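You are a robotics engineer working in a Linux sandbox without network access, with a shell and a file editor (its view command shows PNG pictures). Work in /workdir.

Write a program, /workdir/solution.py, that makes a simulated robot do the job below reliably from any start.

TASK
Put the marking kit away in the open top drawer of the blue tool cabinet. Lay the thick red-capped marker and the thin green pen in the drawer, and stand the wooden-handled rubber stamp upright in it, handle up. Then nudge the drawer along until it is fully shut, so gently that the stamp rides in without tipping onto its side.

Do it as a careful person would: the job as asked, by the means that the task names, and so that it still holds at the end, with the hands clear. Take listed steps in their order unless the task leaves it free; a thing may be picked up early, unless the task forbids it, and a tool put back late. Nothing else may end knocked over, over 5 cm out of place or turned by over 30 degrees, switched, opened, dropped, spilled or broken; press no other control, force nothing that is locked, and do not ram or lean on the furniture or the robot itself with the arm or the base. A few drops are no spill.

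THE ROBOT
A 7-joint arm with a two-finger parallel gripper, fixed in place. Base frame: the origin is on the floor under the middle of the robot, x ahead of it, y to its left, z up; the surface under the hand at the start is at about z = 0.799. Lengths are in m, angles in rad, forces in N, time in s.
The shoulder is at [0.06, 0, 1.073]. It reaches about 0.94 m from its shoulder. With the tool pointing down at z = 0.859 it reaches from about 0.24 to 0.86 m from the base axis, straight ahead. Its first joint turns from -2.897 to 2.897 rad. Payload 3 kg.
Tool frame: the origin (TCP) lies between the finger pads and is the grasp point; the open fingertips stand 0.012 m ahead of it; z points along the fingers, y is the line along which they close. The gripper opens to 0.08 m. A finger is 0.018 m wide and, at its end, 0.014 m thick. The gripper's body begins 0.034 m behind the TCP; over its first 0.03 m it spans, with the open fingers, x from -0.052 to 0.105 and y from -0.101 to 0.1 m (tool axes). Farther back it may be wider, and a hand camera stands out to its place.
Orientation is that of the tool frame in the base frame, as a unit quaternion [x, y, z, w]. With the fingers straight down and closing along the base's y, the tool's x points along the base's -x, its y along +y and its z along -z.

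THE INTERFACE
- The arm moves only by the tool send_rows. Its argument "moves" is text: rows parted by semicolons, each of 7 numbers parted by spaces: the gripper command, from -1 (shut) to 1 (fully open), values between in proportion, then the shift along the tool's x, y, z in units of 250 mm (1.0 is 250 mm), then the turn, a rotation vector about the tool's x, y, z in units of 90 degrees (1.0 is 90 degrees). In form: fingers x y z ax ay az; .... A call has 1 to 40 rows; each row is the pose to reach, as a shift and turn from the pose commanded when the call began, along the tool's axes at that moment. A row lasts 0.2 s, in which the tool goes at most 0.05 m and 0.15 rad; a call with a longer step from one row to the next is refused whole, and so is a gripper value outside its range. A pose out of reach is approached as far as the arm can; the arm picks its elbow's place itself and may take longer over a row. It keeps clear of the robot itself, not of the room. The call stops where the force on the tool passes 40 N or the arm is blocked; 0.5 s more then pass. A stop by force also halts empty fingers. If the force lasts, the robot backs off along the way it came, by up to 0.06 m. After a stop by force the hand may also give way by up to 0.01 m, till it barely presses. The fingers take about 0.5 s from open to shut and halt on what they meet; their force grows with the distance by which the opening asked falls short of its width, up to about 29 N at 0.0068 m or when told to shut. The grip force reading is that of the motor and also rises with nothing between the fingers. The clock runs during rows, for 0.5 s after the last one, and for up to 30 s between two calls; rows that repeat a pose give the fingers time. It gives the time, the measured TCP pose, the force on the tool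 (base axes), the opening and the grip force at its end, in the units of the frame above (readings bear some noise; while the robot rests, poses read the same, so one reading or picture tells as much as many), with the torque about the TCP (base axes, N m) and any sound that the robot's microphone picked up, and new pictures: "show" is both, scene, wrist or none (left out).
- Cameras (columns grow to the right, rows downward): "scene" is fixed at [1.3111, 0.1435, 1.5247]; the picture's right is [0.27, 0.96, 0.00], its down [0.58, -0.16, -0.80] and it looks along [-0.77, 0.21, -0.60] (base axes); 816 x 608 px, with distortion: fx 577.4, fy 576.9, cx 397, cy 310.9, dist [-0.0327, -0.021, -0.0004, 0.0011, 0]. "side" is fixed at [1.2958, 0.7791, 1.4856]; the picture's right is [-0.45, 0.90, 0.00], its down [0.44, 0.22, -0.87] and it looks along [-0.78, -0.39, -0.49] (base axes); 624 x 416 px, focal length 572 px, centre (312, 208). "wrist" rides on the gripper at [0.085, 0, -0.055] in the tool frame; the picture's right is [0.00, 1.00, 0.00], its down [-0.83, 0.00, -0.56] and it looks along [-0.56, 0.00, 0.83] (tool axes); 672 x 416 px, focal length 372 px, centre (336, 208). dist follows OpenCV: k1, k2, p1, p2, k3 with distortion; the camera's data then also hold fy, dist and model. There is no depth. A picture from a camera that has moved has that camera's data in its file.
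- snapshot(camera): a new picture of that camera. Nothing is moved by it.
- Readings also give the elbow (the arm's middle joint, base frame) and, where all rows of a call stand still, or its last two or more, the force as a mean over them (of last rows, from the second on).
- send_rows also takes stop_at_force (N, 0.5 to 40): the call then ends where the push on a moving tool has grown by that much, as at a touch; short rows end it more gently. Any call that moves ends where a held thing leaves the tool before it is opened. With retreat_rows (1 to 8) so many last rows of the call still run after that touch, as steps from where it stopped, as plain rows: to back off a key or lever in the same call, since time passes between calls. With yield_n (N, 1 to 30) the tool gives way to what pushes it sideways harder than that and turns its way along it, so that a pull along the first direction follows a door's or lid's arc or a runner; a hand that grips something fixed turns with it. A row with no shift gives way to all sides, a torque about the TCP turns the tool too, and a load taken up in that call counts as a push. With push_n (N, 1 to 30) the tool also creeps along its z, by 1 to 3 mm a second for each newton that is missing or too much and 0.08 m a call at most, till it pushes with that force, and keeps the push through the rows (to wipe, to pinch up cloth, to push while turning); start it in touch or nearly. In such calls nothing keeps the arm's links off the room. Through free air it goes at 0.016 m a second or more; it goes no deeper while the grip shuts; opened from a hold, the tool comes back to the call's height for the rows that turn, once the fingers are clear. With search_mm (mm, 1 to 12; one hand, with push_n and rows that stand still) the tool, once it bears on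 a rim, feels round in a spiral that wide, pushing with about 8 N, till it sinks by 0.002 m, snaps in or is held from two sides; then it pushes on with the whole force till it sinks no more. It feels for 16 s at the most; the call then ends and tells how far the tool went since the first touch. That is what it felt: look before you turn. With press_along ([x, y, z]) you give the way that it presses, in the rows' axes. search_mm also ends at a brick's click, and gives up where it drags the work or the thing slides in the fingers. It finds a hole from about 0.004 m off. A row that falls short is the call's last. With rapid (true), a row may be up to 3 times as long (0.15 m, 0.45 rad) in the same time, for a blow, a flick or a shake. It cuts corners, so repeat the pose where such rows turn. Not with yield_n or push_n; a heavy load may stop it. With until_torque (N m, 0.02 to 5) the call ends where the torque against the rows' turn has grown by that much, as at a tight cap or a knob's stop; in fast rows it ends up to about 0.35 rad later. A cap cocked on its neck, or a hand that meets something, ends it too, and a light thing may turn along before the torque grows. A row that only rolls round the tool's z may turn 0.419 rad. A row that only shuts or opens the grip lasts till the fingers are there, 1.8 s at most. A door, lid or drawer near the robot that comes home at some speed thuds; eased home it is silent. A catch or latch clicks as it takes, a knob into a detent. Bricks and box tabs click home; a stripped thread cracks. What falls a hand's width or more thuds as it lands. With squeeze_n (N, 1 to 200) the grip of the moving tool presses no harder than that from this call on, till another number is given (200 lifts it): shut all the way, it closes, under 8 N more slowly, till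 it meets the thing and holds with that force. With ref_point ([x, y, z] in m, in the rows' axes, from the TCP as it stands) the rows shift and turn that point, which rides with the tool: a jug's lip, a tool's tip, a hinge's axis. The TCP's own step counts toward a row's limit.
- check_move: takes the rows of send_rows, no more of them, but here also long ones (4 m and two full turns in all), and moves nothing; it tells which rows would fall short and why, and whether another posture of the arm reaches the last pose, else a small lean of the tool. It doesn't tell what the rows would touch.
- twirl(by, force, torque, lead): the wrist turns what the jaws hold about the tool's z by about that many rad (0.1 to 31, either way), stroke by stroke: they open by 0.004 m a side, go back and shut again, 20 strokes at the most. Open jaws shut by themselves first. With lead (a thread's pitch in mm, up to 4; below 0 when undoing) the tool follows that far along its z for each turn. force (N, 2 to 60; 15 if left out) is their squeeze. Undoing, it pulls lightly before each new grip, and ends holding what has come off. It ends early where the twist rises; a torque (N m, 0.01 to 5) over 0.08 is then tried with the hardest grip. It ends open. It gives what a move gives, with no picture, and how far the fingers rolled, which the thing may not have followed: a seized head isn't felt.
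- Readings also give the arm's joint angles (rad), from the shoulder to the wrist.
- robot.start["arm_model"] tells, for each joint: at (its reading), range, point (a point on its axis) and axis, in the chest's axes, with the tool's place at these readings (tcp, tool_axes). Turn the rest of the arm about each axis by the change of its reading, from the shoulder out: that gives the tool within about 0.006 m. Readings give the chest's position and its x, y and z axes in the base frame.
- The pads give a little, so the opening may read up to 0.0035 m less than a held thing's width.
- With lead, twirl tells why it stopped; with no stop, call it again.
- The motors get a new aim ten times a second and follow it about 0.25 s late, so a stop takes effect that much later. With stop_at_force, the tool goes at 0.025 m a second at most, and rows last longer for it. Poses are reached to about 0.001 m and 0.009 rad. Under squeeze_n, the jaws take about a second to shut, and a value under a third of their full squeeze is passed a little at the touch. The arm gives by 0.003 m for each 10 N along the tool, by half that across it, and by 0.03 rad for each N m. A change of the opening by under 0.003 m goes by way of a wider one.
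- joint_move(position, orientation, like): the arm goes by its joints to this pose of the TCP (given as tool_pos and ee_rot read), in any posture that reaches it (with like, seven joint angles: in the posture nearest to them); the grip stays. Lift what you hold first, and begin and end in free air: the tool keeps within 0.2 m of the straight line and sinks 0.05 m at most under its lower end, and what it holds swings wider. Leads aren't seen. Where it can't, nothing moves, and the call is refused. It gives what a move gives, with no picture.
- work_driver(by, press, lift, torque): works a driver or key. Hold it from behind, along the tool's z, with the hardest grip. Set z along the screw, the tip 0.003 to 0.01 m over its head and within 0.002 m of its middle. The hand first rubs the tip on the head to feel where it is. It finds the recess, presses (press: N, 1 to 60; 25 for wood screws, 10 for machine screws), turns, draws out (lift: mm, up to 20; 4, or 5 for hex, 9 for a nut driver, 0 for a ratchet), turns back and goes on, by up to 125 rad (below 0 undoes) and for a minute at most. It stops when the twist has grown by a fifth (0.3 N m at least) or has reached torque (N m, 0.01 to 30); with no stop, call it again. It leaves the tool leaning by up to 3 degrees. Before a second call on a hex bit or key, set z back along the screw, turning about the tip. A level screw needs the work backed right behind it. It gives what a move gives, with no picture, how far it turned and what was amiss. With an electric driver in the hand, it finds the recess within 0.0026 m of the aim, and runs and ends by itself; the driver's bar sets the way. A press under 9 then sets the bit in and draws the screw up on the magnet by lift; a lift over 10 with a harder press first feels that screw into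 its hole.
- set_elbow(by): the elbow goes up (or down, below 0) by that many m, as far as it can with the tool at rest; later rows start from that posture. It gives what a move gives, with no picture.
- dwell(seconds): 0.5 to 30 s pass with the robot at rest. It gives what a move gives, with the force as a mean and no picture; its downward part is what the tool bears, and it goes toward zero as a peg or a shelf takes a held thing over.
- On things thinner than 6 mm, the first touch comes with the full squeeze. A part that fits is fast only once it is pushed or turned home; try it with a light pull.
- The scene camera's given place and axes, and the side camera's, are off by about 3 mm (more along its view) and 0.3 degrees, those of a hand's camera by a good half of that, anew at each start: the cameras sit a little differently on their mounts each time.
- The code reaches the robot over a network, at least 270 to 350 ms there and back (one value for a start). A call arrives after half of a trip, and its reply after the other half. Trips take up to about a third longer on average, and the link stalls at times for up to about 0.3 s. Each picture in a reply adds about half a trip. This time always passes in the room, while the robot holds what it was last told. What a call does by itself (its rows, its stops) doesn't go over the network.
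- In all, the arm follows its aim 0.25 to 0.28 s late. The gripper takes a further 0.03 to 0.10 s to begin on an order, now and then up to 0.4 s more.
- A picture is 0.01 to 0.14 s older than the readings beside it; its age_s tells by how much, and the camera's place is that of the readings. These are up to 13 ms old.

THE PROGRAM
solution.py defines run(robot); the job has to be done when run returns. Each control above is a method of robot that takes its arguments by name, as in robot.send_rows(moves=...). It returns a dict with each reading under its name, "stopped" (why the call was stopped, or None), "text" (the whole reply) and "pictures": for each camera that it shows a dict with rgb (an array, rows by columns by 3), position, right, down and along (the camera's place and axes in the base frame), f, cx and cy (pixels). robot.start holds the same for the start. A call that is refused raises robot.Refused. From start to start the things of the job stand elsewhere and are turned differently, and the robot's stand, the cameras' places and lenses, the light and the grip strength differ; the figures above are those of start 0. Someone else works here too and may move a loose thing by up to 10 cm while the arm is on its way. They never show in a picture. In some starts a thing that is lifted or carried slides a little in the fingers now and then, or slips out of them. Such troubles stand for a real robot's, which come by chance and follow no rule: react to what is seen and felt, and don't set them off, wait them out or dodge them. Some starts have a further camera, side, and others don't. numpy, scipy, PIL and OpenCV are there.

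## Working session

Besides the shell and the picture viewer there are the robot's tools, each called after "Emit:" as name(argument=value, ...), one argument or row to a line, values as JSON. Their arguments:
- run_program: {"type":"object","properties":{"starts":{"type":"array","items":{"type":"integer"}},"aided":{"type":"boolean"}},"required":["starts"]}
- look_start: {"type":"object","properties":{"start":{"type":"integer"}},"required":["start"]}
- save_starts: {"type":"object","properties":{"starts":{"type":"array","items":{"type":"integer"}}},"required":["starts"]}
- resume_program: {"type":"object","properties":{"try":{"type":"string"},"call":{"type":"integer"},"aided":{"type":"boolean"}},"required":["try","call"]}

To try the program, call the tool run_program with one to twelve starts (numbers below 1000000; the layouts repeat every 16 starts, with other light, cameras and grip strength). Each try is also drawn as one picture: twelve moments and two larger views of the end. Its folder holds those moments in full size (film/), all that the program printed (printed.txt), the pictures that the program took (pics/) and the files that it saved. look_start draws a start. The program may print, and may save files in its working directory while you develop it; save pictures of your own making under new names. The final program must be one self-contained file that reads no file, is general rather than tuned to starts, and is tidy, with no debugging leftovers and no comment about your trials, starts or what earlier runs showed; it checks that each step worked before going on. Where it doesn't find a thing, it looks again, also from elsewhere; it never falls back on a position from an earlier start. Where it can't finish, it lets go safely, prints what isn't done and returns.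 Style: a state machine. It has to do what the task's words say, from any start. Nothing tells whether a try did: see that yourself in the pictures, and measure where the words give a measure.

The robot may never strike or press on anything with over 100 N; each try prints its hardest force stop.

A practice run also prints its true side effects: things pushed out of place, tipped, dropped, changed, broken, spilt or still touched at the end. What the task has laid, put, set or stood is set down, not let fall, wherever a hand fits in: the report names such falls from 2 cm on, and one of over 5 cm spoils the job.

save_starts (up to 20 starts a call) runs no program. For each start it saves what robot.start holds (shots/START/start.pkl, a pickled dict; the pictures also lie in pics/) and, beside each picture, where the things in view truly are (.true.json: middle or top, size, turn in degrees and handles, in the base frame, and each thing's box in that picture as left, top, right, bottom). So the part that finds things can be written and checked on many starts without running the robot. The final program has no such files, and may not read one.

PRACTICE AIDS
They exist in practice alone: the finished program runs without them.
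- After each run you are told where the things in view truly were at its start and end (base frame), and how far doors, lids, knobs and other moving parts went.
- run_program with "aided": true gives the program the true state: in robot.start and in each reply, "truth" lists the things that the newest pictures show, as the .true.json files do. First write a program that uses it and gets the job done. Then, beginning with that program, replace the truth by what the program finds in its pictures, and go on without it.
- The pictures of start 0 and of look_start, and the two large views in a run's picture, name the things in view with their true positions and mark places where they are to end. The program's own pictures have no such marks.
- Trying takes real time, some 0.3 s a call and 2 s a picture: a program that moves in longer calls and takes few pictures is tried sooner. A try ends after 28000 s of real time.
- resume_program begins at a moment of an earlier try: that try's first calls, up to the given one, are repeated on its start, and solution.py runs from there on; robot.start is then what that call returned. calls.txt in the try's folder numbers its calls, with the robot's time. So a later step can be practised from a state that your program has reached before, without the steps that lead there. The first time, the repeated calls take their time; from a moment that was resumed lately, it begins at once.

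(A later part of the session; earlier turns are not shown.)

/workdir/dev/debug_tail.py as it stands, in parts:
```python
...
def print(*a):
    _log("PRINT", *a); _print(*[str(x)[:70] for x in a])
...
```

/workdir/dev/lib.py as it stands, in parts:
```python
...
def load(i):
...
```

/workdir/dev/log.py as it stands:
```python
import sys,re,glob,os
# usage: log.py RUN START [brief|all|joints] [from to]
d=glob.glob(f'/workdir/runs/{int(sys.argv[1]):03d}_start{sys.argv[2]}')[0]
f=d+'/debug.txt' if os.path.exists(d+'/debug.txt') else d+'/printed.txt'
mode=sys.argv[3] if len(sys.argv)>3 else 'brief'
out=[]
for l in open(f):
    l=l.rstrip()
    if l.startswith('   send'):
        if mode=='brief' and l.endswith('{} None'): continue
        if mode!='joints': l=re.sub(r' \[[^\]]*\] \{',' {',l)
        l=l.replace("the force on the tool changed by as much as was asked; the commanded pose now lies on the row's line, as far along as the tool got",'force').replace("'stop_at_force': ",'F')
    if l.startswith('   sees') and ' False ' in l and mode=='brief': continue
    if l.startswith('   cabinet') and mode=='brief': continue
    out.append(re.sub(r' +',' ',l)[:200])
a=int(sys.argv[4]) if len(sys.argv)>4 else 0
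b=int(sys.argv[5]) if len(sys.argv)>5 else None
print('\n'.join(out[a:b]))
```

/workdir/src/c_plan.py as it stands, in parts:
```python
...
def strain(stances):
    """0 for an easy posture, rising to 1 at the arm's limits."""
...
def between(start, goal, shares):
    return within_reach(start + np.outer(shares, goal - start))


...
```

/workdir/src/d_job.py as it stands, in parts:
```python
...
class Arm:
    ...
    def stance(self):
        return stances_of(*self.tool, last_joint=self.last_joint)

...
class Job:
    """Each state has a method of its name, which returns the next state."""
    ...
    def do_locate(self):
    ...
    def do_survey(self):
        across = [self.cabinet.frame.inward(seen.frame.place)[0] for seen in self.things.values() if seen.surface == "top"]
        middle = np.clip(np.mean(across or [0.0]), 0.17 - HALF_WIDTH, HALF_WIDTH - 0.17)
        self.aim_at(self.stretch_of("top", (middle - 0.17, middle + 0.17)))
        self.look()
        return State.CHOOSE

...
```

View /workdir/dev/o.jpg

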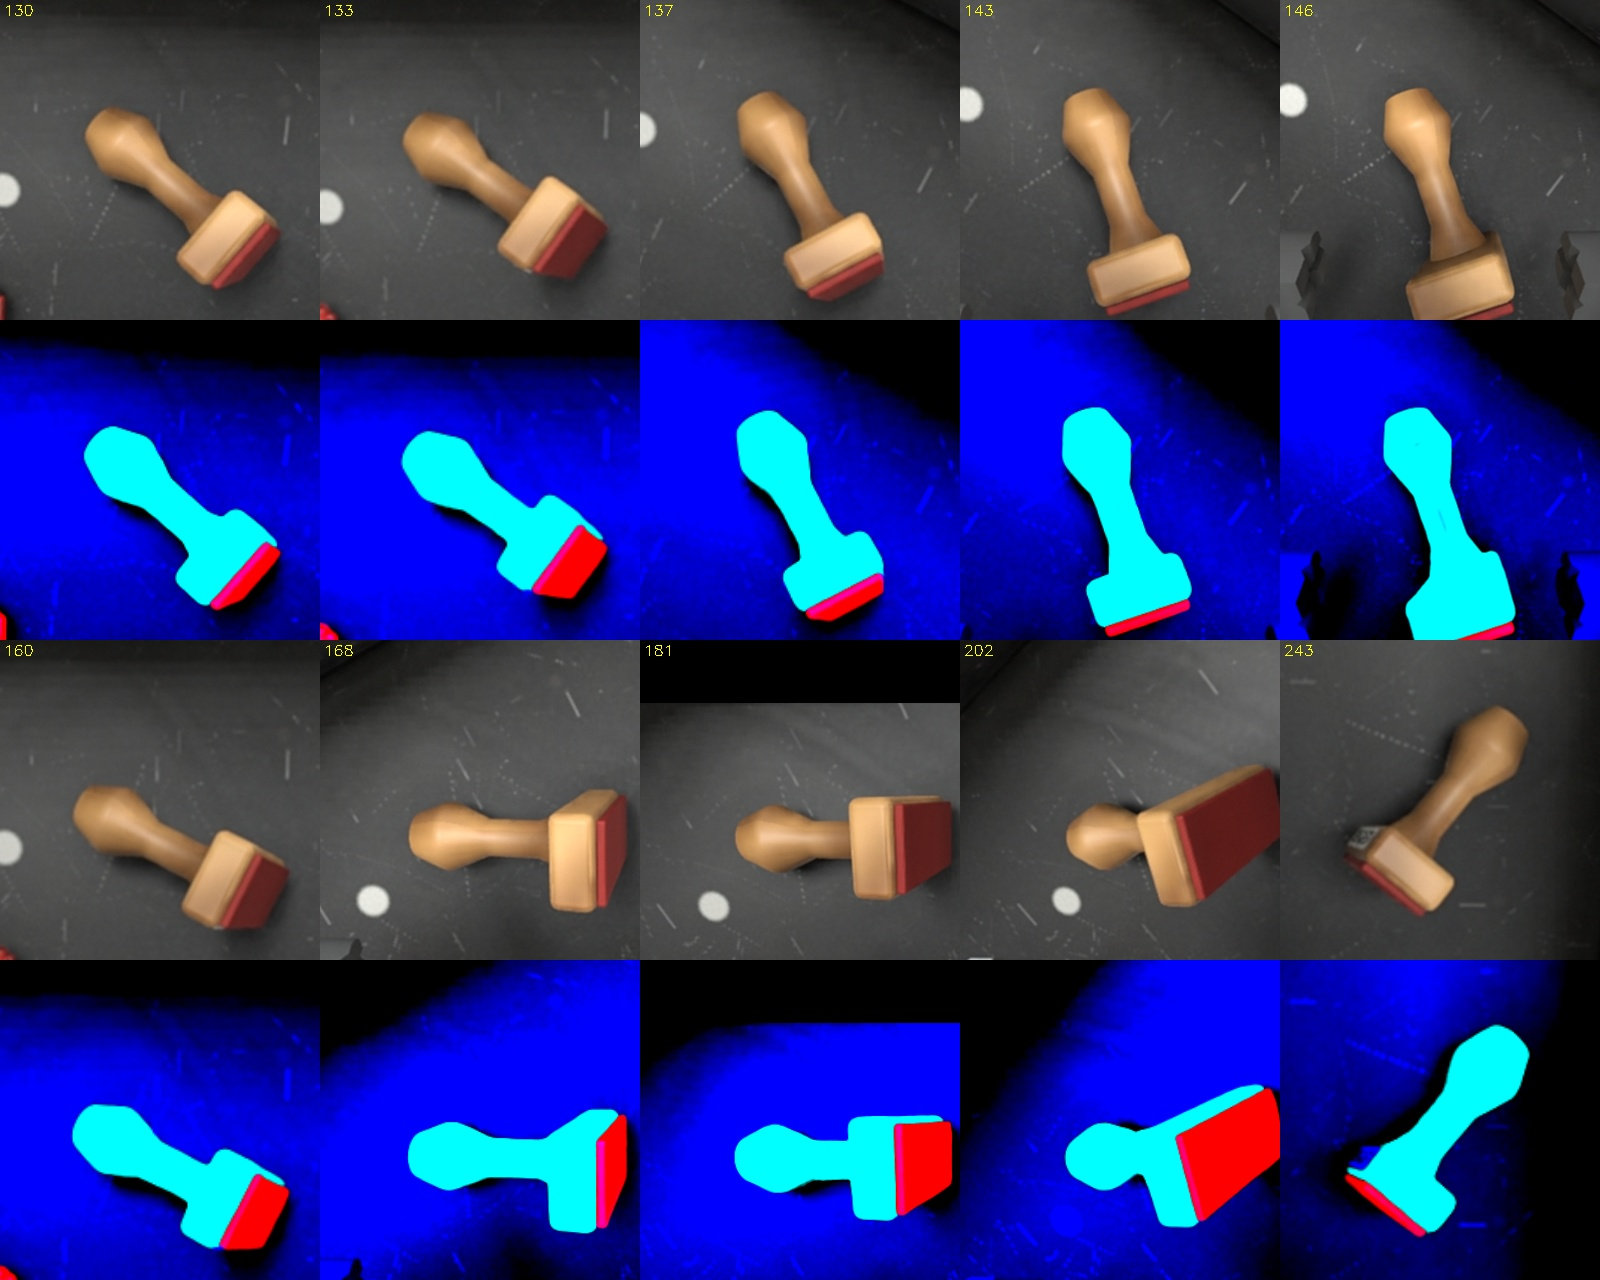

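```bash
cd /workdir && for s in 16 17 18 26 31; do echo "== $s"; python3 dev/log.py 7 $s | grep -v "sees\|^CHOOSE\|F5\|F10\|F3" | cut -c1-200; done
```

```text
== 16
LOCATE #0
SURVEY #0
APPROACH #2 marker>drawer0
 send #5 17.2 set_elbow [0.4451, 0.6896, 1.062] [-0.3, 0.6, 0.3] 0.08 0.0 {'by': 0.034049535937845654} None
GRIP #7 marker>drawer0
 grip [ 0.437 0.712 0.975 2.01 -0. -0.291] 0.039 [-0.003 -0. 0.007]
CARRY #17 marker>drawer0
 send #20 49.0 16 [0.7062, 0.2909, 0.8349] [0.6, -0.4, -0.9] 0.0 27.4 {} stopped in row 16: the held thing left the tool; the commanded pose is now the measured one heard: thud
PRINT carry: the move was stopped in row 16: the held thing left the tool; the commanded pose is now the measured one
RECOVER #20
APPROACH #27 marker>drawer0
GRIP #30 marker>drawer0
 grip [ 0.708 0.295 0.812 1.586 -0. 0. ] 0.039 [-0.003 0. 0.004]
CARRY #39 marker>drawer0
SET_DOWN #40 marker>drawer0
APPROACH #46 pen>drawer0
GRIP #51 pen>drawer0
 grip [ 0.278 0.704 0.973 1.351 -0. 0. ] 0.032 [0. 0. 0.008]
CARRY #61 pen>drawer0
SET_DOWN #64 pen>drawer0
APPROACH #70 stamp>drawer0
GRIP #75 stamp>drawer0
 grip [ 0.436 0.599 1.021 1.89 -0. 0. ] 0.066 [ 0. 0. -0.003]
CARRY #85 stamp>drawer0
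SET_DOWN #88 stamp>drawer0
 held fit (array([-0.005 , 0. , -0.0007]), array([0.01, 0.06, 0. ]), array([0.98, 0.81])) [0.94 0.83]
INSPECT #95
NUDGE #99
CONFIRM #107
 confirm felt 0.0 seen 0.001999999999999613
PRINT The kit is put away and the drawer is shut.
== 17
LOCATE #0
SURVEY #0
APPROACH #2 marker>drawer0
GRIP #6 marker>drawer0
 grip [ 0.803 -0.409 0.976 2.748 -0. 0.436] 0.039 [0.003 0. 0.009]
CARRY #16 marker>drawer0
 send #19 45.8 24 [0.4397, -0.4065, 1.1013] [-1.3, -0.4, 0.8] 0.0001 31.4 {} stopped in row 11: the held thing left the tool; the commanded pose is now the measured one heard: thud
PRINT carry: the move was stopped in row 11: the held thing left the tool; the commanded pose is now the measured one
RECOVER #19
APPROACH #26 marker>drawer0
GRIP #29 marker>drawer0
 grip [ 0.496 -0.411 0.973 1.237 -0. 0. ] 0.039 [ 0.003 -0. 0.004]
CARRY #38 marker>drawer0
SET_DOWN #41 marker>drawer0
APPROACH #47 pen>drawer0
GRIP #52 pen>drawer0
 grip [ 0.575 -0.382 0.973 -1.237 -0. 0. ] 0.032 [0. 0. 0.008]
 send #62 130.4 5 [0.5754, -0.3819, 0.9975] [-0.4, -0.4, 0.4] 0.0 33.8 {} stopped in row 5: the held thing left the tool; the commanded pose is now the measured one
PRINT grip: the move was stopped in row 5: the held thing left the tool; the commanded pose is now the measured one
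RECOVER #62
APPROACH #69 pen>drawer0
GRIP #73 pen>drawer0
 grip [ 0.576 -0.382 0.973 -1.237 -0. 0. ] 0.032 [0. 0. 0.008]
CARRY #84 pen>drawer0
SET_DOWN #87 pen>drawer0
APPROACH #93 stamp>drawer0
GRIP #98 stamp>drawer0
 grip [ 0.656 -0.441 1.021 1.077 -0. 0. ] 0.066 [ 0. 0. -0.003]
CARRY #108 stamp>drawer0
SET_DOWN #111 stamp>drawer0
 held fit (array([-0.004 , 0. , 0.0038]), array([-0.02, 0.08, 0. ]), array([0.98, 0.84])) [0.96 0.8 ]
INSPECT #118
NUDGE #122
CONFIRM #130
 send #133 292.9 set_elbow [0.4484, -0.542, 1.0834] [0.3, 0.1, 0.3] 0.0001 34.0 {'by': 0.02142288902779166} None
 confirm felt 0.0 seen 0.001999999999999613
PRINT The kit is put away and the drawer is shut.
== 18
LOCATE #0
SURVEY #0
APPROACH #2 marker>drawer0
GRIP #5 marker>drawer0
 grip [ 0.292 0.609 0.973 1.297 -0. 0. ] 0.039 [-0.003 -0. 0.004]
CARRY #16 marker>drawer0
SET_DOWN #19 marker>drawer0
APPROACH #25 pen>drawer0
GRIP #30 pen>drawer0
 grip [ 0.098 0.587 0.973 1.67 -0. 0. ] 0.022 [-0.042 0. 0.008]
PRINT grip: the pen is not where it was
RECOVER #35
APPROACH #42 pen>drawer0
GRIP #46 pen>drawer0
 grip [ 0.118 0.57 0.973 1.676 -0. 0. ] 0.032 [0. 0. 0.008]
CARRY #56 pen>drawer0
 send #59 121.3 11 [0.4604, 0.3502, 0.8421] [-0.1, -0.3, -0.9] 0.0003 19.3 {} stopped in row 11: the held thing left the tool; the commanded pose is now the measured one heard: thud
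PRINT carry: the move was stopped in row 11: the held thing left the tool; the commanded pose is now the measured one
RECOVER #59
APPROACH #66 pen>drawer0
GRIP #69 pen>drawer0
 grip [ 0.452 0.352 0.813 1.571 -0. 0.145] 0.032 [ 0. -0. 0.009]
CARRY #79 pen>drawer0
SET_DOWN #81 pen>drawer0
APPROACH #87 stamp>drawer0
GRIP #92 stamp>drawer0
 grip [ 0.29 0.847 1.022 1.541 -0. -0.611] 0.066 [ 0. -0. -0.003]
CARRY #102 stamp>drawer0
SET_DOWN #105 stamp>drawer0
 held fit (array([0. , 0. , 0.0015]), array([-0.05, -0.08, 0. ]), array([0.95, 0.89])) [0.9 0.87]
INSPECT #112
 send #116 235.6 set_elbow [0.3977, 0.3668, 1.2127] [0.3, 0.2, -0.5] 0.0797 0.0 {'by': 0.030628231750170265} None
NUDGE #117
CONFIRM #125
 confirm felt 0.0 seen -0.0010000000000003895
PRINT The kit is put away and the drawer is shut.
== 26
LOCATE #0
SURVEY #0
APPROACH #2 marker>drawer0
GRIP #5 marker>drawer0
 grip [ 0.527 0.566 0.974 0.035 -0. 0.145] 0.039 [ 0.003 -0. 0.006]
CARRY #15 marker>drawer0
 send #18 36.6 13 [0.8022, 0.1697, 0.9824] [-0.2, -0.3, -2.4] 0.0 30.1 {} stopped in row 7: the held thing left the tool; the commanded pose is now the measured one heard: thud
PRINT carry: the move was stopped in row 7: the held thing left the tool; the commanded pose is now the measured one
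RECOVER #18
APPROACH #25 marker>drawer0
GRIP #29 marker>drawer0
 grip [ 0.803 0.165 0.812 1.586 -0. 0. ] 0.039 [ 0.003 -0. 0.004]
CARRY #39 marker>drawer0
SET_DOWN #40 marker>drawer0
APPROACH #46 pen>drawer0
GRIP #51 pen>drawer0
 grip [ 0.385 0.434 0.973 0.963 -0. 0. ] 0.032 [0. 0. 0.008]
CARRY #61 pen>drawer0
 send #63 116.4 15 [0.4298, 0.3435, 1.0145] [0.1, 0.0, 0.2] 0.0 30.9 {} stopped in row 8: the held thing left the tool; the commanded pose is now the measured one
PRINT carry: the move was stopped in row 8: the held thing left the tool; the commanded pose is now the measured one
RECOVER #63
APPROACH #70 pen>drawer0
GRIP #73 pen>drawer0
 grip [ 0.392 0.421 0.973 0.987 -0. 0. ] 0.032 [0. 0. 0.008]
CARRY #83 pen>drawer0
 send #85 153.1 14 [0.5048, 0.1987, 1.0143] [0.0, -1.3, 0.8] 0.0 30.3 {} stopped in row 14: the held thing left the tool; the commanded pose is now the measured one heard: thud
PRINT carry: the move was stopped in row 14: the held thing left the tool; the commanded pose is now the measured one
RECOVER #85
APPROACH #92 pen>drawer0
GRIP #96 pen>drawer0
 grip [ 0.483 0.211 0.813 1.441 -0. 0.145] 0.032 [-0.034 0. 0.004]
CARRY #106 pen>drawer0
SET_DOWN #107 pen>drawer0
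APPROACH #113 stamp>drawer0
GRIP #118 stamp>drawer0
 grip [ 0.497 0.711 1.021 0.903 -0. -0.349] 0.066 [ 0. 0. -0.003]
CARRY #129 stamp>drawer0
SET_DOWN #132 stamp>drawer0
 held fit (array([-0.004, 0. , 0.009]), array([0.02, 0.02, 0. ]), array([0.96, 0.95])) [0.9 0.86]
INSPECT #139
NUDGE #143
CONFIRM #151
 confirm felt 0.0 seen -3.885780586188048e-16
PRINT The kit is put away and the drawer is shut.
== 31
LOCATE #0
SURVEY #0
 send #1 2.6 22 [-0.0654, 0.3857, 1.2229] [0.4, 0.0, -0.5] 0.0799 0.1 {} stopped in row 1: the arm was blocked (arm near the robot's body); the commanded pose is now the measured one
PRINT survey: the move was stopped in row 1: the arm was blocked (arm near the robot's body); the commanded pose is now the measured one
RECOVER #1
SEARCH #4 pen
APPROACH #8 marker>drawer0
GRIP #13 marker>drawer0
 grip [ 0.228 0.75 0.973 2.588 -0. 0. ] 0.039 [ 0.003 -0. 0.004]
CARRY #24 marker>drawer0
SET_DOWN #27 marker>drawer0
APPROACH #33 pen>drawer0
GRIP #38 pen>drawer0
 grip [ 0.126 0.783 0.974 1.571 -0. -0.145] 0.032 [-0. 0. 0.009]
CARRY #49 pen>drawer0
SET_DOWN #53 pen>drawer0
APPROACH #59 stamp>drawer0
GRIP #63 stamp>drawer0
 grip [ 0.12 0.898 1.022 4.403 -0. 0.785] 0.066 [-0. 0. -0.003]
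CARRY #73 stamp>drawer0
SET_DOWN #77 stamp>drawer0
 held fit (array([-0.007 , 0. , -0.0045]), array([ 0.02, 0.18, -0.03]), array([0.99, 0.56])) [0.99 0.67]
CARRY #78 stamp>drawer0
SET_DOWN #81 stamp>drawer0
 held fit (array([-0.003 , 0. , 0.0068]), array([ 0. , -0.02, -0. ]), array([0.99, 0.68])) [1. 0.56]
INSPECT #88
NUDGE #92
CONFIRM #100
 confirm felt 0.0 seen 0.001999999999999613
PRINT The kit is put away and the drawer is shut.
```

```bash
cd /workdir && python3 dev/log.py 7 31 joints 0 22; python3 - <<'E'
import pickle
for i in range(16):
    s=pickle.load(open(f'/workdir/shots/{i}/start.pkl','rb')); print(i,s['tool_pos'],s['ee_rot'],s['joint angles'],list(s['pictures']))
E
cat dev/mc.py; cat dev/lib.py
```

```text
LOCATE #0
SURVEY #0
 send #1 2.6 22 [-0.0654, 0.3857, 1.2229] [0.4, 0.0, -0.5] 0.0799 0.1 [1.464, -0.515, 0.325, 2.162, 0.159, 1.473, 1.733] {} stopped in row 1: the arm was blocked (arm near the robot's body); the comma
PRINT survey: the move was stopped in row 1: the arm was blocked (arm near the robot's body); the commanded pose is now the measured one
RECOVER #1
 sees marker True top 0 [0.2376 0.749 0.969 ] 148 0.61 [0.93 0.92]
 sees pen False top 0 [0.1181 0.788 0.965 ] 88 1.16 [0.17 0.35]
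 sees stamp False top 0 [0.1137 0.9031 1.024 ] 57 1.2 [0. 0.]
 cabinet [0.3476 0.6916 0.0043] 0.36399999999999993 181
CHOOSE #4
SEARCH #4 pen
 send #5 9.9 18 [0.1829, 0.7309, 1.1081] [-0.6, 0.8, 0.0] 0.0799 0.1 [1.187, 0.665, 0.101, 1.091, 0.567, 1.443, 1.438] {} None
 sees marker True top 0 [0.2376 0.749 0.969 ] 148 0.61 [0.9 0.76]
 sees pen True top 0 [0.128 0.7811 0.965 ] 89 0.24 [0.96 1. ]
 sees stamp True top 0 [0.1211 0.8969 1.024 ] 54 0.27 [0.97 0.99]
 cabinet [0.3477 0.6908 0.0047] None 182
CHOOSE #8
APPROACH #8 marker>drawer0
 send #9 18.0 22 [0.1953, 0.6811, 1.0846] [0.2, -0.8, 0.4] 0.0799 0.0 [1.292, 0.833, 0.136, 0.74, -0.021, 1.878, 0.237] {} None
 send #10 23.3 22 [0.2335, 0.751, 1.0646] [1.1, 0.2, -0.4] 0.0799 0.2 [1.206, 0.89, 0.312, 0.757, -0.244, 1.524, -1.178] {} None
 send #11 24.6 2 [0.2352, 0.75, 1.0624] [0.2, -0.1, -0.4] 0.0799 0.1 [1.196, 0.866, 0.314, 0.81, -0.243, 1.489, -1.168] {} None
 sees marker True top 0 [0.2304 0.7487 0.969 ] 148 0.2 [0.97 1. ]
0 [0.3987, 0.2834, 1.1871] [0.0, 1.0, 0.0, 0.0] [0.665, -0.375, 0.028, 2.166, 0.01, 1.351, 0.688] ['scene', 'wrist', 'side']
1 [0.0747, -0.486, 1.1629] [0.0, 1.0, 0.0, 0.0] [-1.501, -0.236, -0.037, 2.093, -0.009, 1.283, -1.534] ['scene', 'wrist', 'side']
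2 [0.1389, 0.4349, 1.2076] [0.0, 1.0, 0.0, 0.0] [1.349, -0.374, 0.035, 2.112, 0.014, 1.403, 1.379] ['scene', 'wrist', 'side']
3 [0.0736, 0.3669, 1.2466] [0.0, 1.0, 0.001, 0.001] [1.215, -0.611, 0.225, 2.187, 0.127, 1.552, 1.398] ['scene', 'wrist', 'side']
4 [0.4768, 0.1973, 1.242] [0.0, 1.0, 0.0, 0.0] [0.396, -0.307, 0.038, 1.962, 0.012, 1.487, 0.433] ['scene', 'wrist', 'side']
5 [0.2652, 0.2742, 1.2574] [0.0, 1.0, 0.0, 0.0] [0.796, -0.66, 0.089, 2.206, 0.054, 1.595, 0.867] ['scene', 'wrist', 'side']
6 [0.3842, 0.1406, 1.1672] [0.0, 1.0, 0.0, 0.0] [0.342, -0.656, 0.052, 2.436, 0.033, 1.361, 0.377] ['scene', 'wrist', 'side']
7 [0.5247, 0.0405, 1.2205] [0.0, 1.0, 0.0, 0.0] [0.047, -0.297, 0.035, 2.007, 0.01, 1.431, 0.079] ['scene', 'wrist', 'side']
8 [0.0668, 0.4175, 1.2111] [0.0, 1.0, 0.0, 0.0] [1.1, -0.485, 0.36, 2.164, 0.168, 1.438, 1.398] ['scene', 'wrist', 'side']
9 [0.4485, 0.2862, 1.2358] [0.0, 1.0, 0.0, 0.0] [0.606, -0.243, 0.024, 1.915, 0.005, 1.47, 0.63] ['scene', 'wrist', 'side']
10 [0.3383, 0.17, 1.251] [0.0, 1.0, 0.0, 0.0] [0.424, -0.716, 0.082, 2.257, 0.054, 1.597, 0.487] ['scene', 'wrist', 'side']
11 [0.2286, 0.3267, 1.2268] [0.0, 1.0, 0.0, 0.0] [1.126, -0.597, -0.023, 2.244, -0.012, 1.496, 1.108] ['scene', 'wrist', 'side']
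12 [0.5083, -0.1847, 1.1917] [0.0, 1.0, 0.0, 0.0] [-0.173, -0.248, -0.194, 2.026, -0.049, 1.358, -0.351] ['scene', 'wrist', 'side']
13 [0.0357, -0.5056, 1.2475] [0.0, 1.0, 0.0, 0.0] [-1.562, -0.166, -0.051, 1.805, -0.009, 1.503, -1.613] ['scene', 'wrist', 'side']
14 [0.0395, 0.4088, 1.2465] [0.0, 1.0, 0.0, 0.0] [1.143, -0.501, 0.36, 2.084, 0.171, 1.531, 1.454] ['scene', 'wrist', 'side']
15 [0.0793, 0.529, 1.1786] [0.0, 1.0, 0.0, 0.0] [1.253, -0.11, 0.267, 1.915, 0.03, 1.333, 1.511] ['scene', 'wrist', 'side']
# usage: mc.py MODE seed count   (MODE: plain|moved|fallen|fallen2|fallentop|rodfall)
import sys,time,types; sys.path.insert(0,'/workdir/dev')
from lib import load, cabframe
exec(''.join(open(f'/workdir/src/{n}.py').read() for n in ['a_head','b_vision','c_plan','d_job']))
np.set_printoptions(precision=2,suppress=True,linewidth=200)
N={'marker':'marker pen','pen':'pen','stamp':'rubber stamp'}
@functools.lru_cache(None)
def layout(i):
    s,T=load(i); o,R=cabframe(T); o=o+R@[0,.139,0]
    c=Cabinet(o[0],o[1],np.arctan2(R[1,0],R[0,0])); c.opening=.36
    c.add_cloth(View(s['pictures']['scene']))
    things={sh:Sighting(Frame(np.array([*T[N[sh.name]]['centre'][:2],TOP_Z+sh.rests[0][1]]),yawed(np.radians(T[N[sh.name]]['yaw']))),'top',0,0.25) for sh in KIT}
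    st=stances_of(np.array(s['tool_pos']),Rotation.from_quat(s['ee_rot']).as_matrix(),s['joint angles'][6])
    return c,things,st
def job_for(i):
    c,things,st=layout(i)
    j=Job(types.SimpleNamespace(start={'pictures':{}})); j.cabinet=c; j.things=dict(things); j.arm=types.SimpleNamespace(stance=st); return j
def valid(j,sh,seen,m=0.001):
    r=j.room.without(sh); r.walls=r.walls[:-1]; P=seen.frame.outward(sh.skin)
    a=j.cabinet.surfaces()[seen.surface]; L=j.cabinet.frame.inward(P)
    inside=(L[:,0]>a[0][0]).all() and (L[:,0]<a[0][1]).all() and (L[:,1]>a[1][0]).all() and (L[:,1]<a[1][1]).all()
    return inside and r.distance(P).min()>m-0.002 and r.from_cloth(P).min()>0.008
def play(j,upto=KIT):
    trace=[]
    for _ in range(8):
        todo=[s for s in upto if not j.is_stowed(s)]
        if not todo: return True,trace
        mv=next(filter(None,j.moves(todo[0])),None)
        if mv is None: return False,trace+['FAIL '+todo[0].name]
        g=mv.grip; r=carry_route(j.room.without(mv.shape),g.held,lifted(g.stance,.025),mv.destination); l=r[-1]-[0,0,.02,0,0,0]
        fr=frame_of(l).carrying(g.held.frame); d=mv.destination
        j.things[mv.shape]=Sighting(fr,d.surface,d.rest,.25); j.laid.discard(mv.shape)
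        if (d.surface,d.rest)==('drawer',0): j.laid.add(mv.shape)
        j.arm.stance=lifted(backed(l,.045),.06)
        trace.append(f"{mv.shape.name[0]}>{d.surface[0]}{d.rest}({np.degrees(g.stance[5]):.0f},{np.degrees(l[5]):.0f} @{j.cabinet.frame.inward(fr.place)[:2]} h{r[0][2]:.2f})")
    return False,trace+['LOOP']
def scenario(mode,k):
    rng=np.random.default_rng(k); i=k%16; j=job_for(i); sh=None
    if mode=='moved':
        sh=KIT[rng.integers(3)]; base=j.things[sh]
        while True:
            a=rng.uniform(0,6.283); d=rng.uniform(.04,.1)
            seen=base._replace(frame=Frame(base.frame.place+[d*np.cos(a),d*np.sin(a),0],yawed(rng.normal(0,.1))@base.frame.axes))
            if valid(j,sh,seen,0.003): break
    elif mode!='plain':
        sh=STAMP if mode!='rodfall' else KIT[rng.integers(2)]
        play(j,KIT[:KIT.index(sh)]); rest={'fallen':1,'fallen2':2,'fallentop':1,'rodfall':0,'stands':0}[mode]; surf='top' if mode=='fallentop' else 'drawer'
        while True:
            p=[rng.uniform(-.3,.3),rng.uniform(-.34,.03),DRAWER_Z] if surf=='drawer' else [rng.uniform(-.33,0),rng.uniform(0,.4),TOP_Z]
            seen=Sighting(Frame(j.cabinet.frame.outward(p)+sh.rests[rest][1]*UP,yawed(rng.uniform(0,6.283))@turn(sh.rests[rest][0])),surf,rest,.25)
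            if valid(j,sh,seen): break
    if sh: j.things[sh]=seen
    return j,sh
if __name__=='__main__':
    mode,seed,count=sys.argv[1],int(sys.argv[2]),int(sys.argv[3]); good=0; verbose=len(sys.argv)>4
    for k in range(seed,seed+count):
        j,sh=scenario(mode,k); info=''
        if sh:
            f=j.things[sh].frame; v=j.cabinet.frame.axes.T@f.axes[:,2 if j.things[sh].rest else 0]
            info=f"{sh.name} {j.cabinet.frame.inward(f.place)[:2]} dir {np.degrees(np.arctan2(v[1],v[0])):.0f} r{np.linalg.norm(f.place[:2]-SHOULDER[:2]):.2f}"
        t=time.time(); ok,tr=play(j); good+=ok
        if verbose or not ok: print(k,info,' '.join(tr),f'{time.time()-t:.0f}s',flush=True)
    print(mode,good,'of',count)
import pickle, json, numpy as np, cv2, glob
def load(i):
    s=pickle.load(open(f'/workdir/shots/{i}/start.pkl','rb'))
    T={}
    for c in ['scene','side','wrist']:
        try:
            for t in json.load(open(f'/workdir/shots/{i}/pics/000_{c}.true.json'))['things']:
                T.setdefault(t['name'],t)
        except FileNotFoundError: pass
    return s,T
def cabframe(T):
    d=T['top tool cabinet drawer inside']
    a=np.radians(d['yaw'])
    R=np.array([[np.cos(a),-np.sin(a),0],[np.sin(a),np.cos(a),0],[0,0,1]])
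    return np.array([d['top'][0],d['top'][1],0.]),R
def project(p,P):
    P=np.asarray(P,float)-p['position']
    z=P@p['along']; x=P@p['right']/z; y=P@p['down']/z
    if 'dist' in p:
        k1,k2,p1,p2,k3=p['dist']; r=np.minimum(x*x+y*y,1.5)
        g=1+k1*r+k2*r*r+k3*r**3
        x,y=x*g+2*p1*x*y+p2*(r+2*x*x), y*g+p1*(r+2*y*y)+2*p2*x*y
    u=np.where(z>0.02,p['f']*x+p['cx'],-1e4); v=np.where(z>0.02,p.get('fy',p['f'])*y+p['cy'],-1e4)
    return np.stack([u,v],-1)
def sample(p,P):
    uv=project(p,P).astype(np.float32)
    im=cv2.remap(p['rgb'],uv[...,0],uv[...,1],cv2.INTER_LINEAR)
    H,W=p['rgb'].shape[:2]
    ok=(uv[...,0]>=0)&(uv[...,0]<=W-1)&(uv[...,1]>=0)&(uv[...,1]<=H-1)
    return im,ok
```

Emit:
save_starts(
  starts=[31,100,101,102,103,104,105,106,107,108,109,110,111,112,113,114,115,116,117,118],
)

```text
shots/31: start.pkl, pics/000_scene.true.json, pics/000_wrist.true.json, pics/000_side.true.json
shots/100: start.pkl, pics/000_scene.true.json, pics/000_wrist.true.json, pics/000_side.true.json
shots/101: start.pkl, pics/000_scene.true.json, pics/000_wrist.true.json, pics/000_side.true.json
shots/102: start.pkl, pics/000_scene.true.json, pics/000_wrist.true.json, pics/000_side.true.json
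shots/103: start.pkl, pics/000_scene.true.json, pics/000_wrist.true.json, pics/000_side.true.json
shots/104: start.pkl, pics/000_scene.true.json, pics/000_wrist.true.json, pics/000_side.true.json
shots/105: start.pkl, pics/000_scene.true.json, pics/000_wrist.true.json, pics/000_side.true.json
shots/106: start.pkl, pics/000_scene.true.json, pics/000_wrist.true.json, pics/000_side.true.json
shots/107: start.pkl, pics/000_scene.true.json, pics/000_wrist.true.json, pics/000_side.true.json
shots/108: start.pkl, pics/000_scene.true.json, pics/000_wrist.true.json, pics/000_side.true.json
shots/109: start.pkl, pics/000_scene.true.json, pics/000_wrist.true.json, pics/000_side.true.json
shots/110: start.pkl, pics/000_scene.true.json, pics/000_wrist.true.json, pics/000_side.true.json
shots/111: start.pkl, pics/000_scene.true.json, pics/000_wrist.true.json, pics/000_side.true.json
shots/112: start.pkl, pics/000_scene.true.json, pics/000_wrist.true.json, pics/000_side.true.json
shots/113: start.pkl, pics/000_scene.true.json, pics/000_wrist.true.json, pics/000_side.true.json
shots/114: start.pkl, pics/000_scene.true.json, pics/000_wrist.true.json, pics/000_side.true.json
shots/115: start.pkl, pics/000_scene.true.json, pics/000_wrist.true.json, pics/000_side.true.json
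shots/116: start.pkl, pics/000_scene.true.json, pics/000_wrist.true.json, pics/000_side.true.json
shots/117: start.pkl, pics/000_scene.true.json, pics/000_wrist.true.json, pics/000_side.true.json
shots/118: start.pkl, pics/000_scene.true.json, pics/000_wrist.true.json, pics/000_side.true.json
```

```bash
cd /workdir && cat dev/t_vision.py; cat dev/sheet.py
```

```text
import sys,time; sys.path.insert(0,'/workdir/dev')
from lib import load, cabframe
exec(open('/workdir/src/a_head.py').read()+open('/workdir/src/b_vision.py').read())
np.set_printoptions(precision=1,suppress=True)
N={'marker':'marker pen','pen':'pen','stamp':'rubber stamp'}
for i in map(int,sys.argv[1:]):
    s,T=load(i); o,R=cabframe(T); o=o+R@[0,.139,0]
    V={c:View(p) for c,p in s['pictures'].items()}
    c=Cabinet.find(list(V.values()))
    if c is None: print(i,'NONE'); continue
    print(f"{i:3d} {(c.frame.place-o)[:2]@R[:2,:2]*1000} {np.degrees(wrapped(c.stand[2]-np.arctan2(R[1,0],R[0,0]))):.1f} open "+' '.join(str(None if (x:=c.drawer_opening(v)) is None else round(x,3)) for v in V.values()),end=' ')
    c.opening=.36
    for k,v in V.items():
        line=f' || {k}'
        for sh in KIT:
            f=find_thing(c.surface_views(v),sh,c)
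            if f is None: line+=f' {sh.name[0]}--'; continue
            tr=T[N[sh.name]]; m=match(v,sh,f.frame)
            dy=np.degrees(wrapped(np.arctan2(f.frame.axes[1,0],f.frame.axes[0,0])-np.radians(tr['yaw'])))
            if sh.stands: dy=(dy+90)%180-90
            line+=f" {sh.name[0]}{'' if (f.surface,f.rest)==('top',0) else '!!'+f.surface+str(f.rest)}{np.linalg.norm((f.frame.place-tr['centre'])[:2])*1000:.0f}"+(f'/{dy:.0f}d' if abs(dy)>12 else '')
        print(line,end='')
    print()
import sys,glob,cv2,numpy as np
# usage: sheet.py RUN START cam a b [scale cols]
d=glob.glob(f'/workdir/runs/{int(sys.argv[1]):03d}_start{sys.argv[2]}')[0]
cam=sys.argv[3]; a,b=int(sys.argv[4]),int(sys.argv[5]); sc=float(sys.argv[6]) if len(sys.argv)>6 else 0.5
cols=int(sys.argv[7]) if len(sys.argv)>7 else 4
ims=[]
for f in sorted(glob.glob(f'{d}/pics/*_{cam}.png'))[a:b]:
    im=cv2.resize(cv2.imread(f),None,fx=sc,fy=sc,interpolation=cv2.INTER_AREA); cv2.putText(im,f.split('/')[-1][:3],(4,16),0,0.55,(0,255,255),1); ims.append(im)
while len(ims)%cols: ims.append(ims[0]*0)
cv2.imwrite('/workdir/dev/o.jpg',np.vstack([np.hstack(ims[k:k+cols]) for k in range(0,len(ims),cols)]),[1,90])
```

```bash
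cd /workdir && cp -r src src_v3 && python3 - <<'E'
import pickle,numpy as np
for i in [31,*range(100,119)]:
    s=pickle.load(open(f'/workdir/shots/{i}/start.pkl','rb')); print(i,i%16,s['tool_pos'],round(np.hypot(s['tool_pos'][0]-.06,s['tool_pos'][1]),2),s['joint angles'],list(s['pictures']))
E
python3 - <<'E'
import sys,types; sys.path.insert(0,'/workdir/dev')
from lib import load
exec(''.join(open(f'/workdir/src/{n}.py').read() for n in ['a_head','b_vision','c_plan','d_job']))
np.set_printoptions(precision=3,suppress=True,linewidth=200)
s,T=load(31)
j=Job(types.SimpleNamespace(start=s)); j.do_locate()
print(j.arm.stance, strain(j.arm.stance[None]))
j.arm.glide=lambda g,speed=0: print('glide',g,strain(between(j.arm.stance,g,np.linspace(0,1,5))))
j.arm.keep_elbow_up=lambda:0
j.look=lambda:0
j.do_survey()
E
```

```text
31 15 [-0.0656, 0.3857, 1.2229] 0.41 [1.464, -0.515, 0.325, 2.162, 0.159, 1.473, 1.733] ['scene', 'wrist', 'side']
100 4 [0.3578, -0.1125, 1.2547] 0.32 [-0.204, -0.737, -0.099, 2.26, -0.066, 1.616, -0.281] ['scene', 'wrist', 'side']
101 5 [0.3925, -0.1504, 1.2084] 0.36 [-0.328, -0.614, -0.072, 2.302, -0.042, 1.452, -0.382] ['scene', 'wrist', 'side']
102 6 [0.3863, 0.205, 1.1887] 0.39 [0.478, -0.553, 0.065, 2.307, 0.035, 1.386, 0.527] ['scene', 'wrist', 'side']
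103 7 [0.3268, -0.3586, 1.2239] 0.45 [-0.005, -0.51, -0.721, 2.04, -0.328, 1.504, -0.637] ['scene', 'wrist', 'side']
104 8 [0.0089, 0.4168, 1.246] 0.42 [0.791, -0.588, 0.654, 2.049, 0.346, 1.576, 1.361] ['scene', 'wrist', 'side']
105 9 [-0.0027, 0.4852, 1.1652] 0.49 [0.857, -0.319, 0.745, 2.073, 0.222, 1.314, 1.517] ['scene', 'wrist', 'side']
106 10 [0.5063, 0.1617, 1.1863] 0.47 [0.33, -0.274, 0.016, 2.073, 0.003, 1.342, 0.344] ['scene', 'wrist', 'side']
107 11 [0.2673, 0.4467, 1.2334] 0.49 [1.107, -0.213, 0.026, 1.89, 0.005, 1.464, 1.133] ['scene', 'wrist', 'side']
108 12 [0.3224, -0.3048, 1.2337] 0.4 [-0.492, -0.513, -0.279, 2.142, -0.136, 1.497, -0.726] ['scene', 'wrist', 'side']
109 13 [0.3283, -0.2791, 1.1847] 0.39 [-0.461, -0.571, -0.272, 2.311, -0.148, 1.388, -0.663] ['scene', 'wrist', 'side']
110 14 [0.4059, -0.0064, 1.2272] 0.35 [0.021, -0.665, -0.028, 2.29, -0.017, 1.517, 0.0] ['scene', 'wrist', 'side']
111 15 [0.4492, 0.2751, 1.2522] 0.48 [0.583, -0.255, 0.028, 1.885, 0.007, 1.511, 0.609] ['scene', 'wrist', 'side']
112 0 [0.1121, 0.4743, 1.192] 0.48 [1.232, -0.272, 0.201, 2.049, 0.056, 1.36, 1.415] ['scene', 'wrist', 'side']
113 1 [0.2088, -0.3125, 1.1768] 0.35 [-1.037, -0.682, -0.068, 2.429, -0.044, 1.395, -1.082] ['scene', 'wrist', 'side']
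114 2 [0.3666, 0.4028, 1.1988] 0.51 [0.904, -0.176, 0.016, 1.941, 0.002, 1.377, 0.918] ['scene', 'wrist', 'side']
115 3 [0.4107, 0.1257, 1.2276] 0.37 [0.251, -0.583, 0.068, 2.231, 0.037, 1.492, 0.305] ['scene', 'wrist', 'side']
116 4 [0.38, -0.3014, 1.203] 0.44 [-0.295, -0.415, -0.379, 2.129, -0.154, 1.403, -0.618] ['scene', 'wrist', 'side']
117 5 [0.5294, -0.0309, 1.1936] 0.47 [-0.028, -0.286, -0.033, 2.066, -0.009, 1.361, -0.058] ['scene', 'wrist', 'side']
118 6 [0.3194, 0.4255, 1.2244] 0.5 [0.993, -0.197, 0.028, 1.897, 0.005, 1.442, 1.019] ['scene', 'wrist', 'side']
[-0.066  0.386  1.223  0.    -0.     0.   ] [0.902]
glide [-0.066  0.386  1.223  0.    -0.     0.   ] [0.902 0.902 0.902 0.902 0.902]
glide [ 0.165  0.647  1.318  1.571 -0.    -0.175] [0.902 0.    0.    0.    0.088]
glide [ 0.165  0.647  1.318  1.571 -0.    -0.175] [0.902 0.    0.    0.    0.088]
```

```bash
cd /workdir && python3 dev/log.py 7 22 joints | grep -A12 "GRIP #145" | cut -c1-260; grep "#153" runs/007_start22/debug.txt; ls runs/007_start22/pics | grep png | sed -n 42,60p | tr '\n' ' '
```

```text
GRIP #145 stamp>drawer1
 grip [ 0.362 0.328 0.815 2.887 -0. 0.436] 0.043 [0.02 0.053 0.012]
 send #146 307.6 2 [0.3258, 0.3385, 0.8959] [0.4, -0.5, 0.0] 0.0801 0.0 [1.077, -0.028, -0.117, 2.649, -0.892, 0.539, -1.145] {} None
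 send #147 309.0 2 [0.3258, 0.3384, 0.8959] [0.3, 0.4, 0.2] 0.0428 0.1 [1.077, -0.028, -0.119, 2.649, -0.874, 0.538, -1.161] {} None
 send #148 311.1 6 [0.3445, 0.3325, 0.8543] [0.8, -0.2, -0.7] 0.0428 0.1 [1.038, 0.112, -0.15, 2.609, -1.045, 0.442, -1.03] {} None
 sees marker False drawer 0 [0.6039 0.3705 0.808 ] -90 0.4 [0. 0.]
 sees pen False drawer 0 [0.3004 0.3949 0.804 ] -90 0.43 [0.54 0.11]
 sees stamp True drawer 1 [0.3712 0.2703 0.8125] -15 0.13 [0.88 1. ]
 cabinet [0.4526 0.5369 0.0007] None 1262
 send #151 315.9 9 [0.3596, 0.3302, 0.8227] [0.4, 0.5, 0.3] 0.0428 0.0 [1.091, 0.234, -0.248, 2.555, -1.143, 0.367, -0.948] {F5} None
 sees marker False drawer 0 [0.6039 0.3705 0.808 ] -90 0.4 [0. 0.]
 sees pen False drawer 0 [0.3004 0.3949 0.804 ] -90 0.43 [0. 0.]
 sees stamp True drawer 1 [0.3712 0.2703 0.8125] -15 0.1 [0.87 1. ]
   send #153 319.9 10 [0.3611, 0.3285, 0.8136] [0.8, -0.3, 0.3] 0.0428 0.0 [1.089, 0.264, -0.257, 2.545, -1.18, 0.349, -0.915] {'stop_at_force': 3} stopped in row 10: the force on the tool passed its limit at 40 N (the readings are from after the stop); the commanded pose is now the measured one
143_side.png 146_wrist.png 147_scene.png 151_wrist.png 152_scene.png 154_wrist.png 162_wrist.png 163_scene.png 164_side.png 168_wrist.png 169_scene.png 173_wrist.png 174_scene.png 176_wrist.png 191_wrist.png 195_wrist.png 196_scene.png 200_wrist.png 201_scene.png 
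```

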